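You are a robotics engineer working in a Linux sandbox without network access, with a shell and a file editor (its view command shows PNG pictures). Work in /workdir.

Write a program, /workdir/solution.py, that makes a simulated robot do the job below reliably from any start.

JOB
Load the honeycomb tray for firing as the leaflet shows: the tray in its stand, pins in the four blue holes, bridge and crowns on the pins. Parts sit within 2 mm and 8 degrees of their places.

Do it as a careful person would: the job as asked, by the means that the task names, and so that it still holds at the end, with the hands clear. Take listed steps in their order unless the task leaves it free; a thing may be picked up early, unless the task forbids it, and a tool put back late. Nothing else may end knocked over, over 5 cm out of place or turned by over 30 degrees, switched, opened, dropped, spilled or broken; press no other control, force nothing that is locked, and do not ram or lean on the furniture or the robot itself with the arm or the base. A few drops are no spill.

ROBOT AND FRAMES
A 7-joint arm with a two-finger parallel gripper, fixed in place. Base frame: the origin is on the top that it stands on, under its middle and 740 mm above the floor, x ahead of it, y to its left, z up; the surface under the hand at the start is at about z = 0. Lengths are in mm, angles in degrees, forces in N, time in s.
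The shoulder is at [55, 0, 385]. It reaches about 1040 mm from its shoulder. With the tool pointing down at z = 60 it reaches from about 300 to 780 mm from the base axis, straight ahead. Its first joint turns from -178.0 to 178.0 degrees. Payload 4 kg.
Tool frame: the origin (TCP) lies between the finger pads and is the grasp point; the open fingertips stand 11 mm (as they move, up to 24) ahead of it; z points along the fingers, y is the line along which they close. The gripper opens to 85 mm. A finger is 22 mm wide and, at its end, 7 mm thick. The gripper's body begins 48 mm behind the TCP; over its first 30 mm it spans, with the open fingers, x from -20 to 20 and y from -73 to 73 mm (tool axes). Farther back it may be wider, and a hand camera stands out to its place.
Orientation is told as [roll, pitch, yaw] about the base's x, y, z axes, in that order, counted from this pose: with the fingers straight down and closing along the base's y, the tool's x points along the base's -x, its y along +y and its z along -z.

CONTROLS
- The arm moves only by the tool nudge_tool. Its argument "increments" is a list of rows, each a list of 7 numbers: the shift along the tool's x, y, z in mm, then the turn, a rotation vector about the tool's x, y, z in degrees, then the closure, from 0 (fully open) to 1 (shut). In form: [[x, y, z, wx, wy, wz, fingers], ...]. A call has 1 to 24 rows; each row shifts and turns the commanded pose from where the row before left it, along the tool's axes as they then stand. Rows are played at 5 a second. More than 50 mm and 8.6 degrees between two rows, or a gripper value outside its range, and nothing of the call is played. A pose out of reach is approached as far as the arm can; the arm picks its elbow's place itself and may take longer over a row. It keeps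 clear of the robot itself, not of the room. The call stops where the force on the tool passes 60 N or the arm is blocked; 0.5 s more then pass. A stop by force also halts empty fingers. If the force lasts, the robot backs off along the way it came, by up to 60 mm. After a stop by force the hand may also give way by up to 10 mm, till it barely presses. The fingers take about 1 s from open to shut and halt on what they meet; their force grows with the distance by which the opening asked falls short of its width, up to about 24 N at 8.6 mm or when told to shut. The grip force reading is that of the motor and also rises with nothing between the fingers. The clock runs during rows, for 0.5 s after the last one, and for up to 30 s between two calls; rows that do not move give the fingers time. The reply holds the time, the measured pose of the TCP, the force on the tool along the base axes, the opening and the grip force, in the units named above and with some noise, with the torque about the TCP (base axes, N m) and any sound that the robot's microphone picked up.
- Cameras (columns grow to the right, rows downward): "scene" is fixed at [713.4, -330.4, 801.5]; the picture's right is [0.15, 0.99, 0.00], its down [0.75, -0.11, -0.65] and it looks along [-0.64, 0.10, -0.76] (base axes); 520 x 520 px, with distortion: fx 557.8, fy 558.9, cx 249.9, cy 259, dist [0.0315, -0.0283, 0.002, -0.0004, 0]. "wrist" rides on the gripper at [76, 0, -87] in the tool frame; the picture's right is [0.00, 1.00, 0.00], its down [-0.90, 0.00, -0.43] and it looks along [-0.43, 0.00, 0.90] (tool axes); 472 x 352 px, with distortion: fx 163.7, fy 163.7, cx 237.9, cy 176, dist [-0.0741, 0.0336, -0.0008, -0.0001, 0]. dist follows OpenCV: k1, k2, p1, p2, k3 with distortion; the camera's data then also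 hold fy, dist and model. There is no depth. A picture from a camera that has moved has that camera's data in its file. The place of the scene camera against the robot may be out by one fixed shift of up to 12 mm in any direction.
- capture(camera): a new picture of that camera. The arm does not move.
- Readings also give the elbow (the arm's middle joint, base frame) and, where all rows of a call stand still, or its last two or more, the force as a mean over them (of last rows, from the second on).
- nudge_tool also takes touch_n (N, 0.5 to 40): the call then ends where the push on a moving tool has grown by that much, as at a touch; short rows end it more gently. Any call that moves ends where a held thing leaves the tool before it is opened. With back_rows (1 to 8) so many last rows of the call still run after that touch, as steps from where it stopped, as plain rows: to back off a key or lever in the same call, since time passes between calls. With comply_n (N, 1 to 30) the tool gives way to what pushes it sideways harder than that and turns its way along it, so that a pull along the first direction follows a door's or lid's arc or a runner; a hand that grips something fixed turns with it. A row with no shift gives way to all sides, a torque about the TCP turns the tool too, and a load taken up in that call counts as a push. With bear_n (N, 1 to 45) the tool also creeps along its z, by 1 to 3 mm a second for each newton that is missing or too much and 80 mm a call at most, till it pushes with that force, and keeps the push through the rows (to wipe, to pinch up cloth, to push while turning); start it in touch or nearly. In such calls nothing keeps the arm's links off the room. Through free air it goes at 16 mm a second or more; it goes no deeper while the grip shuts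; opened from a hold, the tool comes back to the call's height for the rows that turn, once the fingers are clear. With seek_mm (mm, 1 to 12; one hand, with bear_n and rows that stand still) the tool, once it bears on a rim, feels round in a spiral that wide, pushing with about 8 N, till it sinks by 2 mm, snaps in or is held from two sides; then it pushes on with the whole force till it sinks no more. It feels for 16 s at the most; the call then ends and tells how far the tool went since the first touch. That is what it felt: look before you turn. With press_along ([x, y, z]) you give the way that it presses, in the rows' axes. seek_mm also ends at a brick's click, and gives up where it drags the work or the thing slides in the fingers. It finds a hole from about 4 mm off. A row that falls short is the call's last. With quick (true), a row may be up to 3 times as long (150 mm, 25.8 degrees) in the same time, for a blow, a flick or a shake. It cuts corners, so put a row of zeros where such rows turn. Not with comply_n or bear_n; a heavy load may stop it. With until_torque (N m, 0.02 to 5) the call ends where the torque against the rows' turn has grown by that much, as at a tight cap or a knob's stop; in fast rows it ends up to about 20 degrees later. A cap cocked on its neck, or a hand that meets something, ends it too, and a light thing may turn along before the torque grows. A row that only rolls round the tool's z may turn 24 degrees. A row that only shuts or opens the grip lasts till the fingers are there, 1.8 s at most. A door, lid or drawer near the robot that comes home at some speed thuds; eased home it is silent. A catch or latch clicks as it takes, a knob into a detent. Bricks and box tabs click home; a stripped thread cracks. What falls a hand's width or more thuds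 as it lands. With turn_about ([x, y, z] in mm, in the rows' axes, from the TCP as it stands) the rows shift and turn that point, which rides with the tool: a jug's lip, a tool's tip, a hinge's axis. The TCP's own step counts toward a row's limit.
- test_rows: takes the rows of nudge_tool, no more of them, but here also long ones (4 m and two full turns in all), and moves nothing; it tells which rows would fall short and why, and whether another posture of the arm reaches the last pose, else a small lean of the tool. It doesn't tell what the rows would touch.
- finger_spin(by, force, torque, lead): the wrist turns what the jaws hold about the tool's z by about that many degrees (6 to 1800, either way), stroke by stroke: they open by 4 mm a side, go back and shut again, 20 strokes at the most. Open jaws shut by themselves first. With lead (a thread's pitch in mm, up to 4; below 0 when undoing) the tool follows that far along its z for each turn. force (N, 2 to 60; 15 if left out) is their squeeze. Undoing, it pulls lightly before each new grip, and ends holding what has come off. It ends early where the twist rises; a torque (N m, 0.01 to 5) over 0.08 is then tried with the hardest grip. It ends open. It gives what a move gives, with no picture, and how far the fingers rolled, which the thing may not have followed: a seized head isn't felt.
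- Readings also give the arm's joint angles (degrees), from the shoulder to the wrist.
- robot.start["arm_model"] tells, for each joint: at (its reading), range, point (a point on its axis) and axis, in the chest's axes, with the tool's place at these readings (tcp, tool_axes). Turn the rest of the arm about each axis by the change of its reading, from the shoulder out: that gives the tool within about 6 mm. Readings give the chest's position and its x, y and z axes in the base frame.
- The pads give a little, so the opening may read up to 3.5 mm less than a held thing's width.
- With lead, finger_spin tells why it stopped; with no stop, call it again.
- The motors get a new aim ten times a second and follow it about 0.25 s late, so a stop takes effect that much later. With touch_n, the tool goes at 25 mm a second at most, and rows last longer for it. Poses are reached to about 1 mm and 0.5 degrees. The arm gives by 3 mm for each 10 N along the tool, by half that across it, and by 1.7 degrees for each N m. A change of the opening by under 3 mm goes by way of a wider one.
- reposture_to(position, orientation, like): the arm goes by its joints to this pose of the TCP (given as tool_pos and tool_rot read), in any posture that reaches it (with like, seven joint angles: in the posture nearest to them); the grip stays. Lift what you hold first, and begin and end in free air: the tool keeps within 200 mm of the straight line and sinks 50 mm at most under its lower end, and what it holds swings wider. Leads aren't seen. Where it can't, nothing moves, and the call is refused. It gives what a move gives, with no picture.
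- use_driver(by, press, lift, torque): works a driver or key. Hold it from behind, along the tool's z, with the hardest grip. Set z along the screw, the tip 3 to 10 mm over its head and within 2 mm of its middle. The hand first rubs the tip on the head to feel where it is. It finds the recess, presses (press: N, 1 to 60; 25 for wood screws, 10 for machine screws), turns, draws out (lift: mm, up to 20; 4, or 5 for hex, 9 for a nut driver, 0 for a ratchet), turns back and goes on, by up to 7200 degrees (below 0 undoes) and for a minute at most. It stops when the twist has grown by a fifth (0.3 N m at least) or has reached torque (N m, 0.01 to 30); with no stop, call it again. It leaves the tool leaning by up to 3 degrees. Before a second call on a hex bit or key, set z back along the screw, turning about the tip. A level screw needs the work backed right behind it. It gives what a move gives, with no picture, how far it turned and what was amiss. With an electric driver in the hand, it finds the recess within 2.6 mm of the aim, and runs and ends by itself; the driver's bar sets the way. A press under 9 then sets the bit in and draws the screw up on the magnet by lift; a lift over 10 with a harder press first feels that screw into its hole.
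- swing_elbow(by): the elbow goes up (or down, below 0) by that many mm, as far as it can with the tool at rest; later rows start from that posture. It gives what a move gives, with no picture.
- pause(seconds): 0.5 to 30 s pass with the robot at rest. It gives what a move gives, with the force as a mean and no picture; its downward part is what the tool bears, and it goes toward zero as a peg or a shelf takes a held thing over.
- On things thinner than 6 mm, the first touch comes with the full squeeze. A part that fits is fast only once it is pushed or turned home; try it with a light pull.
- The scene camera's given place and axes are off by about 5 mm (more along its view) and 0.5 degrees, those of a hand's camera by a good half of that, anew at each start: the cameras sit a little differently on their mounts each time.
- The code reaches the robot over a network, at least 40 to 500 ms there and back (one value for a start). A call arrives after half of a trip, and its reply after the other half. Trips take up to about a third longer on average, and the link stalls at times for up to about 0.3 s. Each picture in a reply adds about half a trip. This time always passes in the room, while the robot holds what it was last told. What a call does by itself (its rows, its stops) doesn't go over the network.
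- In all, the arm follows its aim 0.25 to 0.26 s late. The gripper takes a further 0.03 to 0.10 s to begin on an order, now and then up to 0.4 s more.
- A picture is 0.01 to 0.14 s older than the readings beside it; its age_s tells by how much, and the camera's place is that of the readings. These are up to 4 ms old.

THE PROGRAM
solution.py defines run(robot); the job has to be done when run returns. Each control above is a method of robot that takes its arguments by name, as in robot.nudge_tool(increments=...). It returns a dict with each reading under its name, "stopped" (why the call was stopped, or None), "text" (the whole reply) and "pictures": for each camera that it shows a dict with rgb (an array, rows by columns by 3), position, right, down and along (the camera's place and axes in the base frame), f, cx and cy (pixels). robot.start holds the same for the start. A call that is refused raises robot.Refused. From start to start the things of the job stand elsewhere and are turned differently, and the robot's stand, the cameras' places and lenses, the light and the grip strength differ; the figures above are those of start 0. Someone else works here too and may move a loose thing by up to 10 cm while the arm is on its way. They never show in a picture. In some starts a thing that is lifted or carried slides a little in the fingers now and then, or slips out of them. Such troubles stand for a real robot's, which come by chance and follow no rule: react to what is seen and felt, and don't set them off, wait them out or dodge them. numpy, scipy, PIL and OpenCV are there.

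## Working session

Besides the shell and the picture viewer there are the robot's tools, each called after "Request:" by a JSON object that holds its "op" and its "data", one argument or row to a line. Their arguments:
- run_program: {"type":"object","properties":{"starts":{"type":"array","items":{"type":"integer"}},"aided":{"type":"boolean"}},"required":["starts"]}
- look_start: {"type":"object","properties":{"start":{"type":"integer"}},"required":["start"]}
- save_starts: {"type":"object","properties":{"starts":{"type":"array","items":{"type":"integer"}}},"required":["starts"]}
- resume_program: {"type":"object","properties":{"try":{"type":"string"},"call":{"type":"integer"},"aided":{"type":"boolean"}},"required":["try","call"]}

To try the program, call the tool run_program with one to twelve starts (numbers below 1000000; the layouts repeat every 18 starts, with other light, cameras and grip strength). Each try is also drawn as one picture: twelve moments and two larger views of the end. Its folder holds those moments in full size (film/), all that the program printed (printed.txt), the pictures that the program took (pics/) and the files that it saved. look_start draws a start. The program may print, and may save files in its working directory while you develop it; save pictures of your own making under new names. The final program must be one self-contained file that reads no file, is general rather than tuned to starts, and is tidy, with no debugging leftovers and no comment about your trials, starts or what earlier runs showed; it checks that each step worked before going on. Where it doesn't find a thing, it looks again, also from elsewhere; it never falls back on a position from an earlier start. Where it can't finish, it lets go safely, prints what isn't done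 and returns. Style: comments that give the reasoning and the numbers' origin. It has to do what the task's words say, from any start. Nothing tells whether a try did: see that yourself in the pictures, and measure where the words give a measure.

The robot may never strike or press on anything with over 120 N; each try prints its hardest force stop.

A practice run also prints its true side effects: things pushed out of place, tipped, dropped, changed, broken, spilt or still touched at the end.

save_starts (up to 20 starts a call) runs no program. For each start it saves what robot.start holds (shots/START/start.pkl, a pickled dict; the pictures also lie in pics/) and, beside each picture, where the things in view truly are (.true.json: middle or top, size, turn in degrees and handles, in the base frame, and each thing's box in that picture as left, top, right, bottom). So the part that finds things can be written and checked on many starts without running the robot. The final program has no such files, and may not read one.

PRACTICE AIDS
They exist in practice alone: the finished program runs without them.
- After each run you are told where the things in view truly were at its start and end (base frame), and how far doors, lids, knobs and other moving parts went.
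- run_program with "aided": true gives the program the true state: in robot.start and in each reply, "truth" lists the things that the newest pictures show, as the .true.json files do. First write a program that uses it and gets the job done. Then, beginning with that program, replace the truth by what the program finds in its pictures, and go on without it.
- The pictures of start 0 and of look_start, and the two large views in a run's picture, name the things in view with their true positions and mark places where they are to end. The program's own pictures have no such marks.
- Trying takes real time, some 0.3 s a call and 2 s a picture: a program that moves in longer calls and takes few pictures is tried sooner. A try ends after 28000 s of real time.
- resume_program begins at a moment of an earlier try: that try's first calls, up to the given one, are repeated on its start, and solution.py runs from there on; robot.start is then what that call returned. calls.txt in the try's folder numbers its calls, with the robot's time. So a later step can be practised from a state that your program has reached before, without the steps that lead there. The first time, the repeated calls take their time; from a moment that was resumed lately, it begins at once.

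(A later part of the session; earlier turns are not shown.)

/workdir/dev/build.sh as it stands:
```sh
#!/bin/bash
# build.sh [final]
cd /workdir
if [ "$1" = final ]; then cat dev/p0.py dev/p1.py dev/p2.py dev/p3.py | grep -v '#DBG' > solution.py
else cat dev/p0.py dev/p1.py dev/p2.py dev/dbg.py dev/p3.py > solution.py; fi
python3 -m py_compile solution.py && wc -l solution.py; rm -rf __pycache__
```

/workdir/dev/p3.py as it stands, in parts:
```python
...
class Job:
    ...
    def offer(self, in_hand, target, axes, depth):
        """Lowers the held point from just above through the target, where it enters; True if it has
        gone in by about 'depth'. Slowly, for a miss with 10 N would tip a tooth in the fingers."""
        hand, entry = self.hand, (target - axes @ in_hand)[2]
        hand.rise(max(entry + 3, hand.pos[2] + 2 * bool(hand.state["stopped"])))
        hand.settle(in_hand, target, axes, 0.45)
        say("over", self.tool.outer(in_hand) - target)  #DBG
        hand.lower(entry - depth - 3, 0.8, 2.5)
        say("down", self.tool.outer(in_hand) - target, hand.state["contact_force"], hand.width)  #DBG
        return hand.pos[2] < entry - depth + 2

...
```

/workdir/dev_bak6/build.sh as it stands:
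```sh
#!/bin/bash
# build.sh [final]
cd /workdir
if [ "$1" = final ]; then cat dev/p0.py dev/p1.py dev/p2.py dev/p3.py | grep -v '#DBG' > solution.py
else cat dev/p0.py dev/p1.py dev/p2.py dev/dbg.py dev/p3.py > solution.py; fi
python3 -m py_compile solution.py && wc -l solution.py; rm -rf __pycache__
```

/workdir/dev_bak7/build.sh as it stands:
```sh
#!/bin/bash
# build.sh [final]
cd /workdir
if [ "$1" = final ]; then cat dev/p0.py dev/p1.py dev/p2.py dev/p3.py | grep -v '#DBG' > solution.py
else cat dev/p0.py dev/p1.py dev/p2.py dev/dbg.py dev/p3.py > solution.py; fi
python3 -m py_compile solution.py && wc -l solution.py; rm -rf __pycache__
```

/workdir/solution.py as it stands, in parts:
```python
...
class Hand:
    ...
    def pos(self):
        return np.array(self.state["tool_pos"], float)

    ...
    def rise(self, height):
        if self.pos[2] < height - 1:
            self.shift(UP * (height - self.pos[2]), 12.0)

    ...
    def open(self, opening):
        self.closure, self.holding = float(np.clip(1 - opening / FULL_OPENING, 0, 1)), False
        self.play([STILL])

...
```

```bash
cd /workdir && sed -n 1160,1530p solution.py
```

```text
        hand.play([STILL] * 3, bear_n=4, seek_mm=2.5, press_along=(hand.axes.T @ -UP).tolist())
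        return "two sides" in (hand.state["stopped"] or "") or self.tool.outer(in_hand)[2] < target[2] - 3

    def put(self, kind, in_hand, target, axes, depth):
        """Sets the held part into its place and lets go. Feeling round would drag a pin along under a
        tooth, and twist a crown, so a tooth that misses is offered again close by. A part that does
        not go in would fall off: it is set down on the board instead, to be measured anew."""
        hand, goal = self.hand, target - axes @ in_hand
        self.travel(goal, axes)
        hand.settle(in_hand, target, axes, 0.8)
        hand.lower(goal[2] + 3, 3.0)
        if kind is PIN:
            placed = self.offer(in_hand, target, axes, depth) or self.feel_round(in_hand, target, axes)
        else:
            placed = any(self.offer(in_hand, target + aside, axes, depth) for aside in TOOTH_SEARCH)
        if not placed:
            self.lay(in_hand, self.clear_spot().pos, axes)
            raise Retry(f"a {kind.name} did not go into its place")
        hand.open(hand.width + 7)

    def lay(self, in_hand, point, axes):
        """Sets the held part down on the board, with its point over this one."""
        hand = self.hand
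        goal = point - axes @ in_hand
        self.travel(goal, axes)
        if not hand.lower(goal[2] + 12, 5.0):
            hand.lower(goal[2] - 12)
        hand.shift(UP, 1.0)
        hand.open(hand.width + 8)

    def let_go(self):
        """Sets down whatever the fingers hold, opens them and rises clear."""
        hand = self.hand
        if hand.holding:
            with contextlib.suppress(Retry):
                hand.lower(0.0, 3.0)
        hand.open(hand.width + 8)
        hand.rise(CARRY)

    # ------------------------------------------------------------ parts that have fallen

    def look_at_strip(self, along):
        """Always with the same opening, so that the fingers' shadows stay the same."""
        self.hand.rise(CARRY)
        self.hand.open(20.0)
        return self.look(self.seat.pos + along * heading(self.board.yaw), CLOSE + 10, self.board.yaw)

    def floor_at(self, point):
        """The height to which the fingers may go down round a part at this place. Seen from over
        the board, a pin that lies beside it can seem to be up to 2 mm inside its edge."""
        posts = [tooth.pos for tooth in self.holders[CROWN] + self.holders[BRIDGE]]
        if abs(self.tray.inner(point)[:2]).max() < POCKET_HALF + 2:
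            return self.tray.pos[2]
        if np.linalg.norm((point - self.seat.pos)[:2]) < STAND_RADIUS:
            return POCKET_FLOOR
        if any(np.linalg.norm((point - post)[:2]) < 5 for post in posts):
            return POST_FLOOR
        return BOARD_TOP if self.off_board(point) < -2 else 0.0

    def ground(self, eye, point):
        """Where a part that is seen at this point lies: 4 mm above the first thing on its line of sight."""
        for floor in (self.tray.pos[2], POCKET_FLOOR, BOARD_TOP, 0.0):
            pos = eye + (point - eye) * (eye[2] - floor - 4) / (eye[2] - point[2])
            if self.floor_at(pos) >= floor:
                break
        return pos

    def find_fallen(self, kind):
        """The greatest novelty on the board and the table round it, or None. A part amounts to 20 or
        more on the board but only 8 on the pale table, and the gap by an emptied holder to as much
        as 20; so the right outline counts fourfold. Each earlier try at a place halves its claim."""
        found = []
        for along, before in self.before.items():
            view = self.look_at_strip(along)
            middle = self.seat.pos + along * heading(self.board.yaw)
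            plane = Frame.level([*middle[:2], BOARD_TOP + 4], self.board.yaw)
            for darker in (False, True):
                for amount, part in find_new(before, view, plane, (76.0, 230.0), darker):
                    for outline in find_on_board(view, Frame.level(part.pos), 28.0, kind):
                        if np.linalg.norm(outline.pos - part.pos) < 8:
                            amount, part = 4 * amount, outline
                    pos = self.ground(view.camera.pos, part.pos)
                    if darker and self.floor_at(pos) != POCKET_FLOOR:
                        continue        # only the stand's steel may be brighter than a part
                    if amount > 5 and abs(plane.inner(pos)[0]) < 58 and self.is_in_sight(view, pos):
                        found.append((amount, Frame(pos, part.axes)))
            if kind is PIN and along == 0:
                found += [(40.0, pin) for pin in find_stray_pins(view, self.tray)]
        return max(found, key=lambda pair: pair[0] / 2 ** self.tries_at(pair[1].pos), default=(0, None))[1]

    def tries_at(self, point):
        return sum(np.linalg.norm((point - other)[:2]) < 4 for other in self.handled)

    def clear_spot(self):
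        """The place on the board with the most room for a hand that lies nearly flat, its fingers
        along the frame's x. Lying flat, the hand turns only half as far before the last joint stops."""
        def room(spot):
            poses = [(spot.outer([-30, 0, height]), tool_axes(spot.yaw + 180, lean))
                     for height in (15, CARRY) for lean in (0, -50, -FLAT)]
            under = spot.outer([[back, 0, 0] for back in range(-240, 1, 30)])
            return min(self.gap(under, BOARD_TOP), 90 - abs(self.hand.twist(*poses[0])),
                       *(self.margin(*pose) for pose in poses))

        points = self.board.outer(grid(np.subtract(BOARD_HALF, 25), 25.0)).reshape(-1, 3)
        return max((Frame.level(point, self.board.yaw + 180 + yaw) for point in points for yaw in range(-90, 91, 15)),
                   key=room)

    def sweep(self, part, kind):
        """With shut fingers, pushes a part about 25 mm from a place too tight for a grasp: along the lane
        that has room for the fingers, leads it farthest into the open and has not been tried."""
        hand, floor, push = self.hand, self.floor_at(part.pos), 30.0
        body = part.outer(np.outer(np.linspace(-0.5, 0.5, 7), [kind.length - kind.width, 0, 0]))

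        def plan(way, turned, side):
            lane = Frame.level([*part.pos[:2], floor + 1], self.board.yaw + way).moved([0, side, 0])
            deep, wide = (FINGER_END, FINGER_HALF) if turned % 180 else (FINGER_HALF, FINGER_END)
            x, y, _ = lane.inner(body).T
            start = lane.moved([x[abs(y) < wide + kind.width / 2].min() - kind.width / 2 - 3 - deep, 0, 0])
            axes, places = tool_axes(lane.yaw + turned), start.outer([[x, 0, 0] for x in (0, push / 2, push)])
            room = min(np.mean([self.finger_gap(places, axes, (0, 0), floor + higher) for higher in (0, 3.5)]),
                       *(self.margin(place - axes @ fingertip(0.0), axes, 0.0) for place in places[::2]), 2)
            end = body + push * heading(lane.yaw)
            gain = min(self.gap(end, floor), self.leaflet_gap(end).min(), 20)
            return room + 0.1 * gain - 0.05 * abs(side) - 2 * self.tries_at(start.pos), start, axes

        _, start, axes = max((plan(*choice) for choice in itertools.product(
            range(0, 360, 30), (0, 90, 180, 270), range(-8, 9, 2))), key=lambda option: option[0])
        self.handled.append(start.pos)
        hand.open(0.0)
        if self.reach(fingertip(0.0), start.pos, axes, 3.0):
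            hand.shift(UP, 1.0)
        # Only the fingers' thin ends pass between two sockets; 4 mm up, they still take a pin along.
        for higher in (2, 1, 0):
            if hand.shift((start.outer([push, 0, 0]) - hand.pos) * [1, 1, 0], 1.5, touch_n=3):
                break
            hand.shift(UP * higher, 1.0)

    def bring(self, part, kind, spot, swing):
        """Takes a part from where it lies, by the grasp with the most room round the fingers, and
        lays it on the spot, turned by 'swing'."""
        floor = self.floor_at(part.pos)
        point = np.array([*part.pos[:2], floor])

        def span(angle):
            return kind.width if angle % 180 == 0 and kind is not CROWN else kind.length

        def room(angle, offset, lean):
            axes, opening = tool_axes(part.yaw + angle, lean), span(angle) + 8
            closed = kind.length if angle % 180 == 90 else kind.width
            margin = min(self.margin(place - pose @ fingertip(opening, offset), pose, opening)
                         for place, pose in ((point, axes), (spot.pos, turn(UP * swing) @ axes)))
            # The margin has about 4 mm to spare, which the gap has not.
            return min(self.finger_gap(point - offset * axes[:, 0], axes, (opening, closed), floor), margin / 2 + 2, 4)

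        def cost(angle, offset, lean):
            # Closing askew turns the part; an end that stands out past the fingers is shoved aside.
            askew = kind is not CROWN and angle % 90 != 0
            out = abs(offset) + kind.length / 2 * abs(heading(angle)[0]) > FINGER_HALF + 1
            return 0.1 * abs(offset) + 0.05 * lean + 0.1 * span(angle) + askew * (100 if out else 1.5)

        # A leaning hand, needed close to the robot, reaches the floor with one corner only.
        holds = [(0, 0), (-4, 0), (4, 0), (-9, 0), (9, 0), (8, 8), (8, 16), (8, 24)]
        grasps = [(angle, *hold) for angle in range(0, 360, 30) for hold in holds]
        angle, offset, lean = max(grasps, key=lambda grasp: room(*grasp) - cost(*grasp))
        # Where a grasp has no room or has failed, sweeping and grasping are tried in turn.
        tight = (room(angle, offset, lean) < 0) != self.tries_at(point) % 2 and floor != POST_FLOOR
        self.handled.append(point)
        if tight and np.linalg.norm((point - spot.pos)[:2]) > 25:
            self.sweep(part, kind)
            raise Retry(f"the fingers had no room round a fallen {kind.name}")
        axes, width = tool_axes(part.yaw + angle, lean), span(angle)
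        in_hand = self.pick(point, point - UP * 1.5, axes, width, width, offset, slack=width - 2, early=18.0)
        self.lay(in_hand, spot.pos, turn(UP * swing) @ axes)

    def pick_flat(self, end, way, back, width):
        """Grips a part that lies on the board with its lower end at this point, pointing this way.
        The hand comes from behind, nearly flat, and only a corner of the fingers reaches the
        board, 'back' from that end. Raising the hand then stands the part up."""
        hand = self.hand
        corner = np.array([*(end - back * heading(way))[:2], BOARD_TOP - 2])
        above, upright, flat = corner + UP * (CARRY + 30), tool_axes(way + 180), tool_axes(way + 180, -FLAT)
        # At a lean of about 20 degrees the wrist is straight, and may flip. It does not if the
        # hand leans through that in the arm's own plane.
        leant_in = turn(35 * heading(hand.easy_yaw(above) + 90)) @ upright
        self.travel(above, upright)
        try:
            hand.move((above, leant_in), (above, flat))
            return self.pick(end, corner, flat, width, 9, -FINGER_HALF, slack=2.0, early=4.5)
        except Retry:
            self.let_go()
            raise
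        finally:
            hand.move((above, leant_in), (above, upright))

    def recover(self, kind, part):
        """Brings a fallen part to the clear spot and turns it there until it can be loaded: a tooth
        upright, a pin with its foot pointing along the spot's x. Gives its frame."""
        spot = self.clear_spot()
        if np.linalg.norm((part.pos - spot.pos)[:2]) > 12:
            self.bring(part, kind, spot, 0.0)
        # A tooth on its cusps takes two quarter turns, each perhaps after a swing; allow twice that.
        for _ in range(9):
            view = self.look(spot.pos, CLOSE - 45, spot.yaw + 180)
            parts = find_on_board(view, spot.moved(UP * min(kind.width, TOOTH_HIGH) / 2), 36.0, kind)
            if not parts:
                # A pin that has come out of a wrong hole may have stayed upright.
                tops = find_pin_tops(view, spot.moved(UP * PIN.length), 18.0) if kind is PIN else []
                if tops:
                    return Frame.level(tops[0])
                raise Retry(f"the {kind.name} is not on the spot where it was laid")
            part = min(parts, key=lambda part: np.linalg.norm(part.pos - spot.pos))
            way = pin_way(view, part) if kind is PIN else tooth_way(view, part, kind, spot.yaw)
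            if way is None:
                return part
            swing = wrap(spot.yaw - way)
            if abs(swing) > 15 or np.linalg.norm(part.pos - spot.pos) > 12:
                self.bring(part, kind, spot, swing)
            elif kind is PIN:
                return Frame.level(part.pos, way)
            else:
                # Gripped 1.5 mm from its rim, the tooth is held by its upright walls. At a lean of
                # 8 degrees the fingers' other corner is then only 2 mm below the rim.
                width = kind.length if kind is BRIDGE else TOOTH_HIGH
                in_hand = self.pick_flat(part.pos + TOOTH_HIGH / 2 * heading(way), way, 1.5, width)
                self.lay(in_hand, spot.pos, tool_axes(way + 180, 8))
        raise Retry(f"the {kind.name} could not be stood up")

    # ------------------------------------------------------------ pins and teeth

    def follow_board(self, motion):
        """The board lies loose. When it has been pushed, all that is known of it moves along."""
        self.board, self.seat = motion.times(self.board), motion.times(self.seat)
        self.holders = {kind: [motion.times(part) for part in parts] for kind, parts in self.holders.items()}
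        for view in self.before.values():
            view.camera = motion.times(view.camera)

    def inspect(self):
        """Looks at the tray from above and notes what it still lacks. Unless the picture shows one
        more step done, a second one from another side may add to it."""
        filled, expected = np.zeros(len(BLUE_HOLES)), len(self.missing) - 1
        view = first = self.look_at_strip(0)
        sighting = track_tray(view, self.tray)
        if not sighting.good:
            self.seated = False
            raise Retry("the tray is no longer where it was")
        last, self.tray = self.tray, Frame.level([*sighting.tray.pos[:2], self.tray.pos[2]], sighting.tray.yaw)
        if np.linalg.norm(self.tray.pos - last.pos) > 2.5:          # more than its play in the pocket
            self.follow_board(self.tray.times(last.inverse()))
        for again in (True, False):
            filled = np.maximum(filled, [2 if has_tooth(view, self.tray, hole) else has_pin(view, self.tray, hole)
                                         for hole in BLUE_HOLES])
            missing = [(kind, holes) for kind, holes in LOADS if filled[holes].min() < (1 if kind is PIN else 2)]
            if len(missing) <= expected or not filled.any():
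                break
            if again:
                view = self.look(self.tray.pos, CLOSE + 10, self.board.yaw - 60)
        if len(missing) <= expected:
            self.before[0] = first
        self.missing = missing

    def fetch(self, kind):
        """The next part of this kind, seen anew from straight above: in its holder, or on the board.
        Parts are taken in the holders' order, so one that is neither there nor loaded has fallen.
        A crown that has been handled may have turned on its post, and counts as fallen too."""
        holders = self.holders[kind]
        number = sum(k is kind for k, _ in LOADS) - sum(k is kind for k, _ in self.missing)
        teeth = []
        if number < len(holders):
            holder = holders[number]
            view, plane = self.look(holder.pos, CLOSE, self.board.yaw), Frame.level(holder.pos)
            if kind is PIN:
                seen = [Frame.level(top) for top in find_pin_tops(view, plane, 12.0)]
            else:
                seen = teeth = find_on_board(view, plane, 26.0, kind)
            for part in seen:
                if np.linalg.norm(part.pos - holder.pos) < 2.5 and not (kind is CROWN and self.tries_at(part.pos)):
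                    self.handled.append(part.pos)
                    return part if kind is BRIDGE else Frame.level(part.pos, self.board.yaw)
        fallen = teeth[0] if teeth else self.find_fallen(kind)
        if fallen:
            print(f"Fetching a fallen {kind.name}.")
            return self.recover(kind, fallen)
        del holders[number:number + 1]
        self.find_holders()
        raise Retry(f"a {kind.name} was not found")

    def load_pin(self, hole):
        pin = self.fetch(PIN)
        target, yaw = self.tray.outer(hole), self.easy(self.tray)
        if pin.pos[2] > PIN.length:
            # Upright. Fingertips 2 mm above the shoulder: on its straight part, clear of socket and tray.
            axes = tool_axes(yaw)
            foot = self.pick(pin.pos - UP * PIN.length, pin.pos - UP * (PIN_STANDS - 2), axes, PIN.width, 9)
            return self.put(PIN, foot, target, axes, PIN_FOOT)
        # The outline's middle lies 0.7 mm toward the thicker end. Held 12 mm from the foot, the pin
        # is 4.5 mm in its hole when the fingers' other corner meets the tray, and sinks the rest.
        foot = self.pick_flat(pin.outer([PIN.length / 2 + 0.7, 0, 0]), pin.yaw, 12.0, PIN.width)
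        fingers = np.array([[x, y, 0] for x in range(-6, 25, 5) for y in (-13, -6, 6, 13)])
        choices = [tool_axes(yaw + change, 90 - FLAT) for change in (0, 45, -45, 90, -90)]
        axes = max(choices, key=lambda axes: min(self.margin(target + UP * 35, axes), 4,
                                                 self.gap(target + fingers @ axes.T, target[2])))
        self.put(PIN, foot, target, axes, 4.5)

    def load_tooth(self, kind, holes):
        """Across the row a tooth is wider than its post, so it is gripped that way. Only the lower
        half of a tooth has upright walls: the fingertips go 3 mm below them, or down to the board."""
        tooth = self.fetch(kind)
        in_holder = tooth.pos[2] > TOOTH_RIM
        rim = np.array([*tooth.pos[:2], TOOTH_RIM if in_holder else BOARD_TOP])
        width, slack, skew, row = CROWN.length, 1.2, 0.0, self.tray
        if kind is CROWN and in_holder:
            # On its flats, for on its points it can swivel.
            skew = CROWN_FLATS
        elif kind is CROWN:
            # A fallen crown's outline gives its yaw only to 20 degrees, but closing on its narrow
            # sides, which are 2 degrees askew, turns it to within about 7.
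            width, slack, skew, row = CROWN.width, 0.6, 2.0, self.tray.moved(rotation=UP * 90)
        yaw = self.easy(tooth) - skew
        # Close to the robot the arm cannot fold enough for an upright hand, so it leans as little as needed.
        lean = next((lean for lean in range(0, 20, 2) if self.margin(rim + UP * 20, tool_axes(yaw, lean)) > -5), 20)
        in_hand = self.pick(rim, rim - UP * 3, tool_axes(yaw, lean), width, 6, slack=slack,
                            early=2.5 if in_holder else 5.0)
        target = self.tray.outer(holes.mean(0) + UP * PIN_STANDS)
        self.put(kind, in_hand, target, tool_axes(self.easy(row) - skew, lean), TOOTH_SINKS)

    # ------------------------------------------------------------ the whole

    def step(self):
        """Does the first thing that is still to do; True if the tray is seen to be complete."""
        if not self.board:
            self.find_board()
        if not self.seated:
            self.load_tray()
        self.inspect()
        if not self.missing:
            return True
        kind, holes = self.missing[0]
        if kind is PIN:
            self.load_pin(BLUE_HOLES[holes[0]])
        else:
            self.load_tooth(kind, BLUE_HOLES[holes])
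        return False

    def run(self):
        """Steps on until all is done, or until so many steps in a row have brought no progress."""
        fewest, tries, reason = len(LOADS) + 1, 0, "a part does not stay in its place"
        while tries < TRIES:
            try:
                if self.step():
                    return
            except (Retry, self.robot.Refused) as error:
                print(f"A step failed: {error}.")
                reason = error
                self.let_go()
            left = len(self.missing) + (not self.seated)
            tries, fewest = (0, left) if left < fewest else (tries + 1, fewest)
        raise Trouble(reason)


def run(robot):
    job = Job(robot)
    try:
        job.run()
    except (Trouble, Retry, robot.Refused) as error:
        left = ([] if job.seated else ["tray"]) + [kind.name for kind, _ in job.missing]
        print(f"Stopped: {error}. Not in place: {', '.join(left)}.")
    with contextlib.suppress(Retry, robot.Refused):
        job.let_go()
        job.hand.rise(2 * CARRY)
```

```bash
cd /workdir && python3 - <<'E'
import re
p='dev/p3.py'
s=open(p).read()
old='''        hand.rise(max(entry + 3, hand.pos[2] + 2 * bool(hand.state["stopped"])))
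'''
new='''        # A part that has slid down in the fingers touches early, and must come free to move sideways.
        free = hand.pos[2] + (2 if hand.state["stopped"] else 0)
        hand.rise(max(entry + 3, free))
'''
assert s.count(old)==1
open(p,'w').write(s.replace(old,new))
E
bash dev/build.sh final; awk 'length>120' solution.py | wc -l; grep -n -i 'dbg\|truth\|open(.*["'"'"']\|pickle\|imwrite\|start [0-9]\|trial' solution.py
python3 - <<'E'
import ast,re
src=open('/workdir/solution.py').read()
t=ast.parse(src)
names=set()
for n in ast.walk(t):
    if isinstance(n,(ast.FunctionDef,ast.ClassDef)): names.add(n.name)
for n in t.body:
    if isinstance(n,ast.Assign):
        for x in ast.walk(n.targets[0]):
            if isinstance(x,ast.Name): names.add(x.id)
    if isinstance(n,(ast.Import,ast.ImportFrom)):
        for a in n.names: names.add(a.asname or a.name)
for n in sorted(names):
    if len(re.findall(r'\b'+n+r'\b',src))<2: print('unused',n)
# unused locals
for f in ast.walk(t):
    if isinstance(f,ast.FunctionDef):
        st={x.id for x in ast.walk(f) if isinstance(x,ast.Name) and isinstance(x.ctx,ast.Store)}|{a.arg for a in f.args.args}
        ld={x.id for x in ast.walk(f) if isinstance(x,ast.Name) and isinstance(x.ctx,ast.Load)}
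        u=st-ld-{'_','self'}
        if u: print(f.name,u)
E
cp solution.py final_v5.py; md5sum solution.py
```

```text
1530 solution.py
0
2b1e4ffe8ea20d18220849521e4afc53  solution.py
```

Request:
{"op": "run_program", "data": {
  "starts": [186,187,188,189,190,191,192,193,194,195,196,197]
}}

```text
start 186: the program ran to its end; ended at 347 s after 211 calls; force stops 0; side effects: none; picture: runs/056_start186/film.png
truly, at the start (base frame, mm): honeycomb tray middle [121.0, -442.0, 10.0], turned -143.0 degrees; firing pin middle [226.0, -452.0, 20.0], turned -45.0 degrees; firing pin middle [204.0, -430.0, 20.0], turned -45.0 degrees; firing pin middle [181.0, -407.0, 20.0], turned -45.0 degrees; firing pin middle [249.0, -475.0, 20.0], turned -45.0 degrees; unglazed crown middle [57.0, -283.0, 19.0], turned 135.0 degrees; unglazed crown middle [29.0, -254.0, 19.0], turned 135.0 degrees; porcelain bridge middle [85.0, -226.0, 19.0], turned 135.0 degrees; steel tray stand middle [145.0, -322.0, 16.0], turned 135.0 degrees; firing board middle [145.0, -322.0, 10.0], turned 135.0 degrees; leaflet middle [-65.0, -493.0, 133.0], turned 130.0 degrees; folded teal shirt middle [470.0, -652.0, 29.0], turned 136.0 degrees
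truly, at the end (base frame, mm): honeycomb tray middle [145.0, -322.0, 29.0], turned 135.0 degrees; firing pin middle [145.0, -300.0, 40.0], turned -45.0 degrees; firing pin middle [141.0, -339.0, 40.0], turned -45.0 degrees; firing pin middle [167.0, -322.0, 40.0], turned -45.0 degrees; unglazed crown middle [167.0, -322.0, 51.0], turned 134.0 degrees; unglazed crown middle [146.0, -300.0, 51.0], turned 134.0 degrees; porcelain bridge middle [135.0, -333.0, 51.0], turned 136.0 degrees; steel tray stand middle [145.0, -322.0, 16.0], turned 135.0 degrees; firing board middle [145.0, -322.0, 10.0], turned 135.0 degrees; leaflet middle [-65.0, -493.0, 133.0], turned 130.0 degrees

start 187: the program ran to its end; ended at 346 s after 213 calls; force stops 0; side effects: none; picture: runs/056_start187/film.png
truly, at the start (base frame, mm): honeycomb tray middle [243.0, -239.0, 7.0], turned -140.0 degrees; firing pin middle [226.0, -453.0, 20.0], turned -45.0 degrees; firing pin middle [204.0, -430.0, 20.0], turned -45.0 degrees; firing pin middle [181.0, -407.0, 20.0], turned -45.0 degrees; firing pin middle [249.0, -475.0, 20.0], turned -45.0 degrees; unglazed crown middle [57.0, -283.0, 19.0], turned 135.0 degrees; unglazed crown middle [28.0, -254.0, 19.0], turned 135.0 degrees; porcelain bridge middle [85.0, -226.0, 19.0], turned 135.0 degrees; leaflet middle [-47.0, -490.0, 133.0], turned 125.0 degrees; steel tray stand middle [145.0, -322.0, 16.0], turned 135.0 degrees; firing board middle [145.0, -322.0, 10.0], turned 135.0 degrees
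truly, at the end (base frame, mm): honeycomb tray middle [145.0, -322.0, 29.0], turned 135.0 degrees; unglazed crown middle [145.0, -301.0, 51.0], turned 135.0 degrees; unglazed crown middle [166.0, -322.0, 51.0], turned 135.0 degrees; porcelain bridge middle [134.0, -333.0, 51.0], turned 137.0 degrees; steel tray stand middle [145.0, -322.0, 16.0], turned 135.0 degrees; firing board middle [145.0, -322.0, 10.0], turned 135.0 degrees; leaflet middle [-47.0, -490.0, 133.0], turned 125.0 degrees

start 188: the program ran to its end; ended at 351 s after 206 calls; force stops 0; side effects: none; picture: runs/056_start188/film.png
truly, at the start (base frame, mm): honeycomb tray middle [325.0, -423.0, 13.0], turned 128.0 degrees; firing pin middle [226.0, -452.0, 20.0], turned -45.0 degrees; firing pin middle [204.0, -430.0, 20.0], turned -45.0 degrees; firing pin middle [181.0, -407.0, 20.0], turned -45.0 degrees; firing pin middle [249.0, -475.0, 20.0], turned -45.0 degrees; unglazed crown middle [57.0, -283.0, 19.0], turned 135.0 degrees; unglazed crown middle [29.0, -254.0, 19.0], turned 135.0 degrees; porcelain bridge middle [85.0, -226.0, 19.0], turned 135.0 degrees; steel tray stand middle [145.0, -322.0, 16.0], turned 135.0 degrees; firing board middle [145.0, -322.0, 10.0], turned 135.0 degrees; leaflet middle [9.0, -524.0, 133.0], turned 129.0 degrees
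truly, at the end (base frame, mm): honeycomb tray middle [145.0, -322.0, 29.0], turned 135.0 degrees; unglazed crown middle [145.0, -301.0, 51.0], turned 134.0 degrees; unglazed crown middle [166.0, -322.0, 51.0], turned 134.0 degrees; porcelain bridge middle [135.0, -333.0, 51.0], turned 136.0 degrees; steel tray stand middle [145.0, -322.0, 16.0], turned 135.0 degrees; firing board middle [145.0, -322.0, 10.0], turned 135.0 degrees; leaflet middle [9.0, -524.0, 133.0], turned 129.0 degrees

start 189: the program ran to its end; ended at 364 s after 206 calls; force stops 0; side effects: none; picture: runs/056_start189/film.png
truly, at the start (base frame, mm): honeycomb tray middle [263.0, -420.0, 13.0], turned -51.0 degrees; firing pin middle [226.0, -452.0, 20.0], turned -45.0 degrees; firing pin middle [204.0, -430.0, 20.0], turned -45.0 degrees; firing pin middle [181.0, -407.0, 20.0], turned -45.0 degrees; firing pin middle [249.0, -475.0, 20.0], turned -45.0 degrees; unglazed crown middle [57.0, -283.0, 19.0], turned 135.0 degrees; unglazed crown middle [29.0, -254.0, 19.0], turned 135.0 degrees; porcelain bridge middle [85.0, -226.0, 19.0], turned 135.0 degrees; steel tray stand middle [145.0, -322.0, 16.0], turned 135.0 degrees; firing board middle [145.0, -322.0, 10.0], turned 135.0 degrees
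truly, at the end (base frame, mm): honeycomb tray middle [145.0, -321.0, 29.0], turned 135.0 degrees; unglazed crown middle [146.0, -300.0, 51.0], turned 128.0 degrees; unglazed crown middle [167.0, -321.0, 51.0], turned 135.0 degrees; porcelain bridge middle [135.0, -332.0, 51.0], turned 136.0 degrees; steel tray stand middle [145.0, -322.0, 16.0], turned 135.0 degrees; firing board middle [145.0, -322.0, 10.0], turned 135.0 degrees; leaflet middle [-87.0, -471.0, 133.0], turned 145.0 degrees

start 190: the program ran to its end; ended at 417 s after 250 calls; force stops 0; side effects: none; picture: runs/056_start190/film.png
truly, at the start (base frame, mm): honeycomb tray middle [325.0, -257.0, 7.0], turned -12.0 degrees; firing pin middle [226.0, -452.0, 20.0], turned -45.0 degrees; firing pin middle [204.0, -430.0, 20.0], turned -45.0 degrees; firing pin middle [249.0, -475.0, 20.0], turned -45.0 degrees; unglazed crown middle [57.0, -283.0, 19.0], turned 135.0 degrees; porcelain bridge middle [85.0, -226.0, 19.0], turned 135.0 degrees; leaflet middle [-58.0, -527.0, 133.0], turned 134.0 degrees; steel tray stand middle [145.0, -322.0, 16.0], turned 135.0 degrees; firing board middle [145.0, -322.0, 10.0], turned 135.0 degrees
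truly, at the end (base frame, mm): honeycomb tray middle [145.0, -322.0, 29.0], turned 135.0 degrees; unglazed crown middle [145.0, -301.0, 51.0], turned 134.0 degrees; unglazed crown middle [167.0, -322.0, 51.0], turned 135.0 degrees; porcelain bridge middle [135.0, -333.0, 51.0], turned 136.0 degrees; steel tray stand middle [145.0, -322.0, 16.0], turned 135.0 degrees; firing board middle [145.0, -322.0, 10.0], turned 135.0 degrees; leaflet middle [-58.0, -527.0, 133.0], turned 134.0 degrees
A step failed: the tray is not seen between the fingers.

start 191: the program ran to its end; ended at 382 s after 208 calls; force stops 0; side effects: none; picture: runs/056_start191/film.png
truly, at the start (base frame, mm): honeycomb tray middle [182.0, -480.0, 11.0], turned 63.0 degrees; firing pin middle [226.0, -452.0, 20.0], turned -45.0 degrees; firing pin middle [204.0, -430.0, 20.0], turned -45.0 degrees; firing pin middle [181.0, -407.0, 20.0], turned -45.0 degrees; firing pin middle [249.0, -475.0, 20.0], turned -45.0 degrees; unglazed crown middle [57.0, -283.0, 19.0], turned 135.0 degrees; unglazed crown middle [29.0, -254.0, 19.0], turned 135.0 degrees; porcelain bridge middle [85.0, -226.0, 19.0], turned 135.0 degrees; steel tray stand middle [145.0, -322.0, 16.0], turned 135.0 degrees; firing board middle [145.0, -322.0, 10.0], turned 135.0 degrees; leaflet middle [-90.0, -453.0, 133.0], turned 128.0 degrees; folded teal shirt middle [470.0, -652.0, 29.0], turned 136.0 degrees; folded teal shirt middle [467.0, -659.0, 9.0], turned 134.0 degrees
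truly, at the end (base frame, mm): honeycomb tray middle [145.0, -322.0, 29.0], turned 136.0 degrees; unglazed crown middle [144.0, -301.0, 51.0], turned 137.0 degrees; unglazed crown middle [166.0, -321.0, 51.0], turned 136.0 degrees; porcelain bridge middle [134.0, -332.0, 51.0], turned 138.0 degrees; steel tray stand middle [145.0, -322.0, 16.0], turned 136.0 degrees; firing board middle [145.0, -322.0, 10.0], turned 135.0 degrees; leaflet middle [-90.0, -453.0, 133.0], turned 128.0 degrees

start 192: the program ran to its end; ended at 350 s after 208 calls; force stops 0; side effects: none; picture: runs/056_start192/film.png
truly, at the start (base frame, mm): honeycomb tray middle [315.0, -470.0, 10.0], turned 30.0 degrees; firing pin middle [226.0, -452.0, 20.0], turned -45.0 degrees; firing pin middle [204.0, -430.0, 20.0], turned -45.0 degrees; firing pin middle [181.0, -407.0, 20.0], turned -45.0 degrees; firing pin middle [249.0, -475.0, 20.0], turned -45.0 degrees; unglazed crown middle [57.0, -283.0, 19.0], turned 135.0 degrees; unglazed crown middle [29.0, -254.0, 19.0], turned 135.0 degrees; porcelain bridge middle [85.0, -226.0, 19.0], turned 135.0 degrees; steel tray stand middle [145.0, -322.0, 16.0], turned 135.0 degrees; firing board middle [145.0, -322.0, 10.0], turned 135.0 degrees; leaflet middle [-115.0, -450.0, 133.0], turned 144.0 degrees; folded teal shirt middle [470.0, -652.0, 29.0], turned 136.0 degrees
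truly, at the end (base frame, mm): honeycomb tray middle [145.0, -321.0, 29.0], turned 135.0 degrees; unglazed crown middle [146.0, -300.0, 51.0], turned 135.0 degrees; unglazed crown middle [167.0, -321.0, 51.0], turned 135.0 degrees; porcelain bridge middle [135.0, -332.0, 51.0], turned 136.0 degrees; steel tray stand middle [145.0, -322.0, 16.0], turned 135.0 degrees; firing board middle [145.0, -322.0, 10.0], turned 135.0 degrees; leaflet middle [-115.0, -450.0, 133.0], turned 144.0 degrees

start 193: the program ran to its end; ended at 365 s after 212 calls; force stops 0; side effects: none; picture: runs/056_start193/film.png
truly, at the start (base frame, mm): honeycomb tray middle [314.0, -361.0, 11.0], turned -176.0 degrees; firing pin middle [226.0, -452.0, 20.0], turned -45.0 degrees; firing pin middle [204.0, -430.0, 20.0], turned -45.0 degrees; firing pin middle [181.0, -407.0, 20.0], turned -45.0 degrees; firing pin middle [249.0, -475.0, 20.0], turned -45.0 degrees; unglazed crown middle [57.0, -283.0, 19.0], turned 135.0 degrees; unglazed crown middle [29.0, -254.0, 19.0], turned 135.0 degrees; porcelain bridge middle [85.0, -226.0, 19.0], turned 135.0 degrees; steel tray stand middle [145.0, -322.0, 16.0], turned 135.0 degrees; firing board middle [145.0, -322.0, 10.0], turned 135.0 degrees; leaflet middle [-86.0, -459.0, 133.0], turned 128.0 degrees
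truly, at the end (base frame, mm): honeycomb tray middle [145.0, -322.0, 29.0], turned 135.0 degrees; firing pin middle [145.0, -300.0, 40.0], turned -45.0 degrees; firing pin middle [141.0, -339.0, 40.0], turned -45.0 degrees; firing pin middle [128.0, -326.0, 40.0], turned -45.0 degrees; firing pin middle [167.0, -321.0, 40.0], turned -45.0 degrees; unglazed crown middle [145.0, -300.0, 51.0], turned 134.0 degrees; unglazed crown middle [167.0, -322.0, 51.0], turned 134.0 degrees; porcelain bridge middle [134.0, -332.0, 51.0], turned 136.0 degrees; steel tray stand middle [145.0, -322.0, 16.0], turned 135.0 degrees; firing board middle [145.0, -322.0, 10.0], turned 135.0 degrees; leaflet middle [-86.0, -459.0, 133.0], turned 128.0 degrees

start 194: the program ran to its end; ended at 344 s after 225 calls; force stops 0; side effects: none; picture: runs/056_start194/film.png
truly, at the start (base frame, mm): honeycomb tray middle [322.0, -314.0, 7.0], turned 106.0 degrees; firing pin middle [226.0, -452.0, 20.0], turned -45.0 degrees; firing pin middle [204.0, -430.0, 20.0], turned -45.0 degrees; firing pin middle [181.0, -407.0, 20.0], turned -45.0 degrees; firing pin middle [249.0, -475.0, 20.0], turned -45.0 degrees; unglazed crown middle [57.0, -283.0, 19.0], turned 135.0 degrees; unglazed crown middle [29.0, -254.0, 19.0], turned 135.0 degrees; porcelain bridge middle [85.0, -226.0, 19.0], turned 135.0 degrees
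truly, at the end (base frame, mm): honeycomb tray middle [146.0, -322.0, 29.0], turned 135.0 degrees; unglazed crown middle [146.0, -301.0, 51.0], turned 133.0 degrees; unglazed crown middle [167.0, -321.0, 51.0], turned 134.0 degrees; porcelain bridge middle [135.0, -332.0, 51.0], turned 137.0 degrees; steel tray stand middle [145.0, -322.0, 16.0], turned 135.0 degrees; firing board middle [145.0, -322.0, 10.0], turned 135.0 degrees; leaflet middle [-20.0, -547.0, 133.0], turned 135.0 degrees

start 195: the program ran to its end; ended at 416 s after 224 calls; force stops 0; side effects: none; picture: runs/056_start195/film.png
truly, at the start (base frame, mm): honeycomb tray middle [147.0, -450.0, 11.0], turned -134.0 degrees; firing pin middle [226.0, -452.0, 20.0], turned -45.0 degrees; firing pin middle [204.0, -430.0, 20.0], turned -45.0 degrees; firing pin middle [181.0, -407.0, 20.0], turned -45.0 degrees; firing pin middle [249.0, -475.0, 20.0], turned -45.0 degrees; unglazed crown middle [57.0, -283.0, 19.0], turned 135.0 degrees; unglazed crown middle [29.0, -254.0, 19.0], turned 135.0 degrees; porcelain bridge middle [85.0, -226.0, 19.0], turned 135.0 degrees; leaflet middle [2.0, -530.0, 133.0], turned 134.0 degrees
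truly, at the end (base frame, mm): honeycomb tray middle [145.0, -322.0, 29.0], turned 135.0 degrees; unglazed crown middle [146.0, -301.0, 51.0], turned 134.0 degrees; unglazed crown middle [167.0, -323.0, 51.0], turned 134.0 degrees; porcelain bridge middle [135.0, -333.0, 51.0], turned 136.0 degrees; steel tray stand middle [145.0, -322.0, 16.0], turned 135.0 degrees; firing board middle [145.0, -322.0, 10.0], turned 135.0 degrees; leaflet middle [2.0, -530.0, 133.0], turned 134.0 degrees

start 196: the program ran to its end; ended at 649 s after 340 calls; force stops 0; side effects: none; picture: runs/056_start196/film.png
truly, at the start (base frame, mm): honeycomb tray middle [314.0, -420.0, 13.0], turned -74.0 degrees; firing pin middle [226.0, -452.0, 20.0], turned -45.0 degrees; firing pin middle [204.0, -430.0, 20.0], turned -45.0 degrees; firing pin middle [181.0, -407.0, 20.0], turned -45.0 degrees; firing pin middle [249.0, -475.0, 20.0], turned -45.0 degrees; unglazed crown middle [57.0, -283.0, 19.0], turned 135.0 degrees; unglazed crown middle [29.0, -254.0, 19.0], turned 135.0 degrees; porcelain bridge middle [85.0, -226.0, 19.0], turned 135.0 degrees; leaflet middle [-50.0, -523.0, 133.0], turned 141.0 degrees; steel tray stand middle [145.0, -322.0, 16.0], turned 135.0 degrees; firing board middle [145.0, -322.0, 10.0], turned 135.0 degrees
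truly, at the end (base frame, mm): honeycomb tray middle [146.0, -321.0, 29.0], turned 135.0 degrees; firing pin middle [167.0, -321.0, 40.0], turned -49.0 degrees; unglazed crown middle [146.0, -300.0, 51.0], turned 135.0 degrees; unglazed crown middle [167.0, -321.0, 51.0], turned 135.0 degrees; porcelain bridge middle [135.0, -332.0, 51.0], turned 137.0 degrees; steel tray stand middle [145.0, -322.0, 16.0], turned 135.0 degrees; firing board middle [145.0, -322.0, 10.0], turned 135.0 degrees; leaflet middle [-50.0, -523.0, 133.0], turned 141.0 degrees
A step failed: it slipped out of the fingers.
A step failed: a pin was not found.
A step failed: it slipped out of the fingers.
Fetching a fallen pin.
A step failed: a pin was not found.

start 197: the program ran to its end; ended at 371 s after 207 calls; force stops 0; side effects: none; picture: runs/056_start197/film.png
truly, at the start (base frame, mm): honeycomb tray middle [327.0, -456.0, 10.0], turned -51.0 degrees; firing pin middle [226.0, -453.0, 20.0], turned -45.0 degrees; firing pin middle [204.0, -430.0, 20.0], turned -45.0 degrees; firing pin middle [181.0, -407.0, 20.0], turned -45.0 degrees; firing pin middle [249.0, -475.0, 20.0], turned -45.0 degrees; unglazed crown middle [57.0, -283.0, 19.0], turned 135.0 degrees; unglazed crown middle [28.0, -254.0, 19.0], turned 135.0 degrees; porcelain bridge middle [85.0, -226.0, 19.0], turned 135.0 degrees; steel tray stand middle [145.0, -322.0, 16.0], turned 135.0 degrees; firing board middle [145.0, -322.0, 10.0], turned 135.0 degrees
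truly, at the end (base frame, mm): honeycomb tray middle [145.0, -322.0, 29.0], turned 135.0 degrees; firing pin middle [146.0, -301.0, 40.0], turned -45.0 degrees; firing pin middle [141.0, -339.0, 40.0], turned -45.0 degrees; firing pin middle [128.0, -326.0, 40.0], turned -45.0 degrees; firing pin middle [167.0, -322.0, 40.0], turned -45.0 degrees; unglazed crown middle [146.0, -301.0, 51.0], turned 135.0 degrees; unglazed crown middle [167.0, -322.0, 51.0], turned 134.0 degrees; porcelain bridge middle [135.0, -332.0, 51.0], turned 136.0 degrees; steel tray stand middle [145.0, -322.0, 16.0], turned 135.0 degrees; firing board middle [145.0, -322.0, 10.0], turned 135.0 degrees; leaflet middle [-49.0, -489.0, 133.0], turned 127.0 degrees
```

```bash
cd /workdir && ls runs/056_start189 runs/056_start189/film && cut -c1-220 runs/056_start189/calls.txt | tail -50
```

```text
runs/056_start189:
calls.txt
film
film.png
pics
printed.txt
solution.py

runs/056_start189/film:
00_0s.png
01_15s.png
02_47s.png
03_68s.png
04_90s.png
05_120s.png
06_141s.png
07_180s.png
08_213s.png
09_252s.png
10_314s.png
11_364s.png
157 278.9 s nudge_tool
158 280.6 s nudge_tool
159 282.3 s nudge_tool
160 284.4 s nudge_tool
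161 285.6 s nudge_tool
162 289.6 s nudge_tool
163 290.7 s nudge_tool
164 292.0 s nudge_tool
165 293.4 s nudge_tool
166 295.1 s nudge_tool
167 295.3 s capture
168 297.9 s nudge_tool
169 298.1 s capture
170 299.6 s nudge_tool
171 301.8 s nudge_tool
172 303.9 s nudge_tool
173 305.0 s nudge_tool
174 308.5 s nudge_tool
175 310.4 s nudge_tool
176 311.9 s nudge_tool
177 313.7 s nudge_tool
178 315.2 s nudge_tool
179 317.4 s nudge_tool
180 318.5 s nudge_tool
181 321.9 s nudge_tool
182 323.1 s nudge_tool
183 324.5 s nudge_tool
184 325.9 s nudge_tool
185 327.7 s nudge_tool
186 327.9 s capture
187 330.7 s nudge_tool
188 330.9 s capture
189 332.6 s nudge_tool
190 335.1 s nudge_tool
191 337.4 s nudge_tool
192 338.5 s nudge_tool
193 342.0 s nudge_tool
194 343.4 s nudge_tool
195 344.9 s nudge_tool
196 346.7 s nudge_tool
197 348.8 s nudge_tool
198 350.9 s nudge_tool
199 354.2 s nudge_tool
200 355.3 s nudge_tool
201 356.6 s nudge_tool
202 358.1 s nudge_tool
203 359.9 s nudge_tool
204 360.1 s capture
205 362.0 s nudge_tool
206 364.1 s nudge_tool
```

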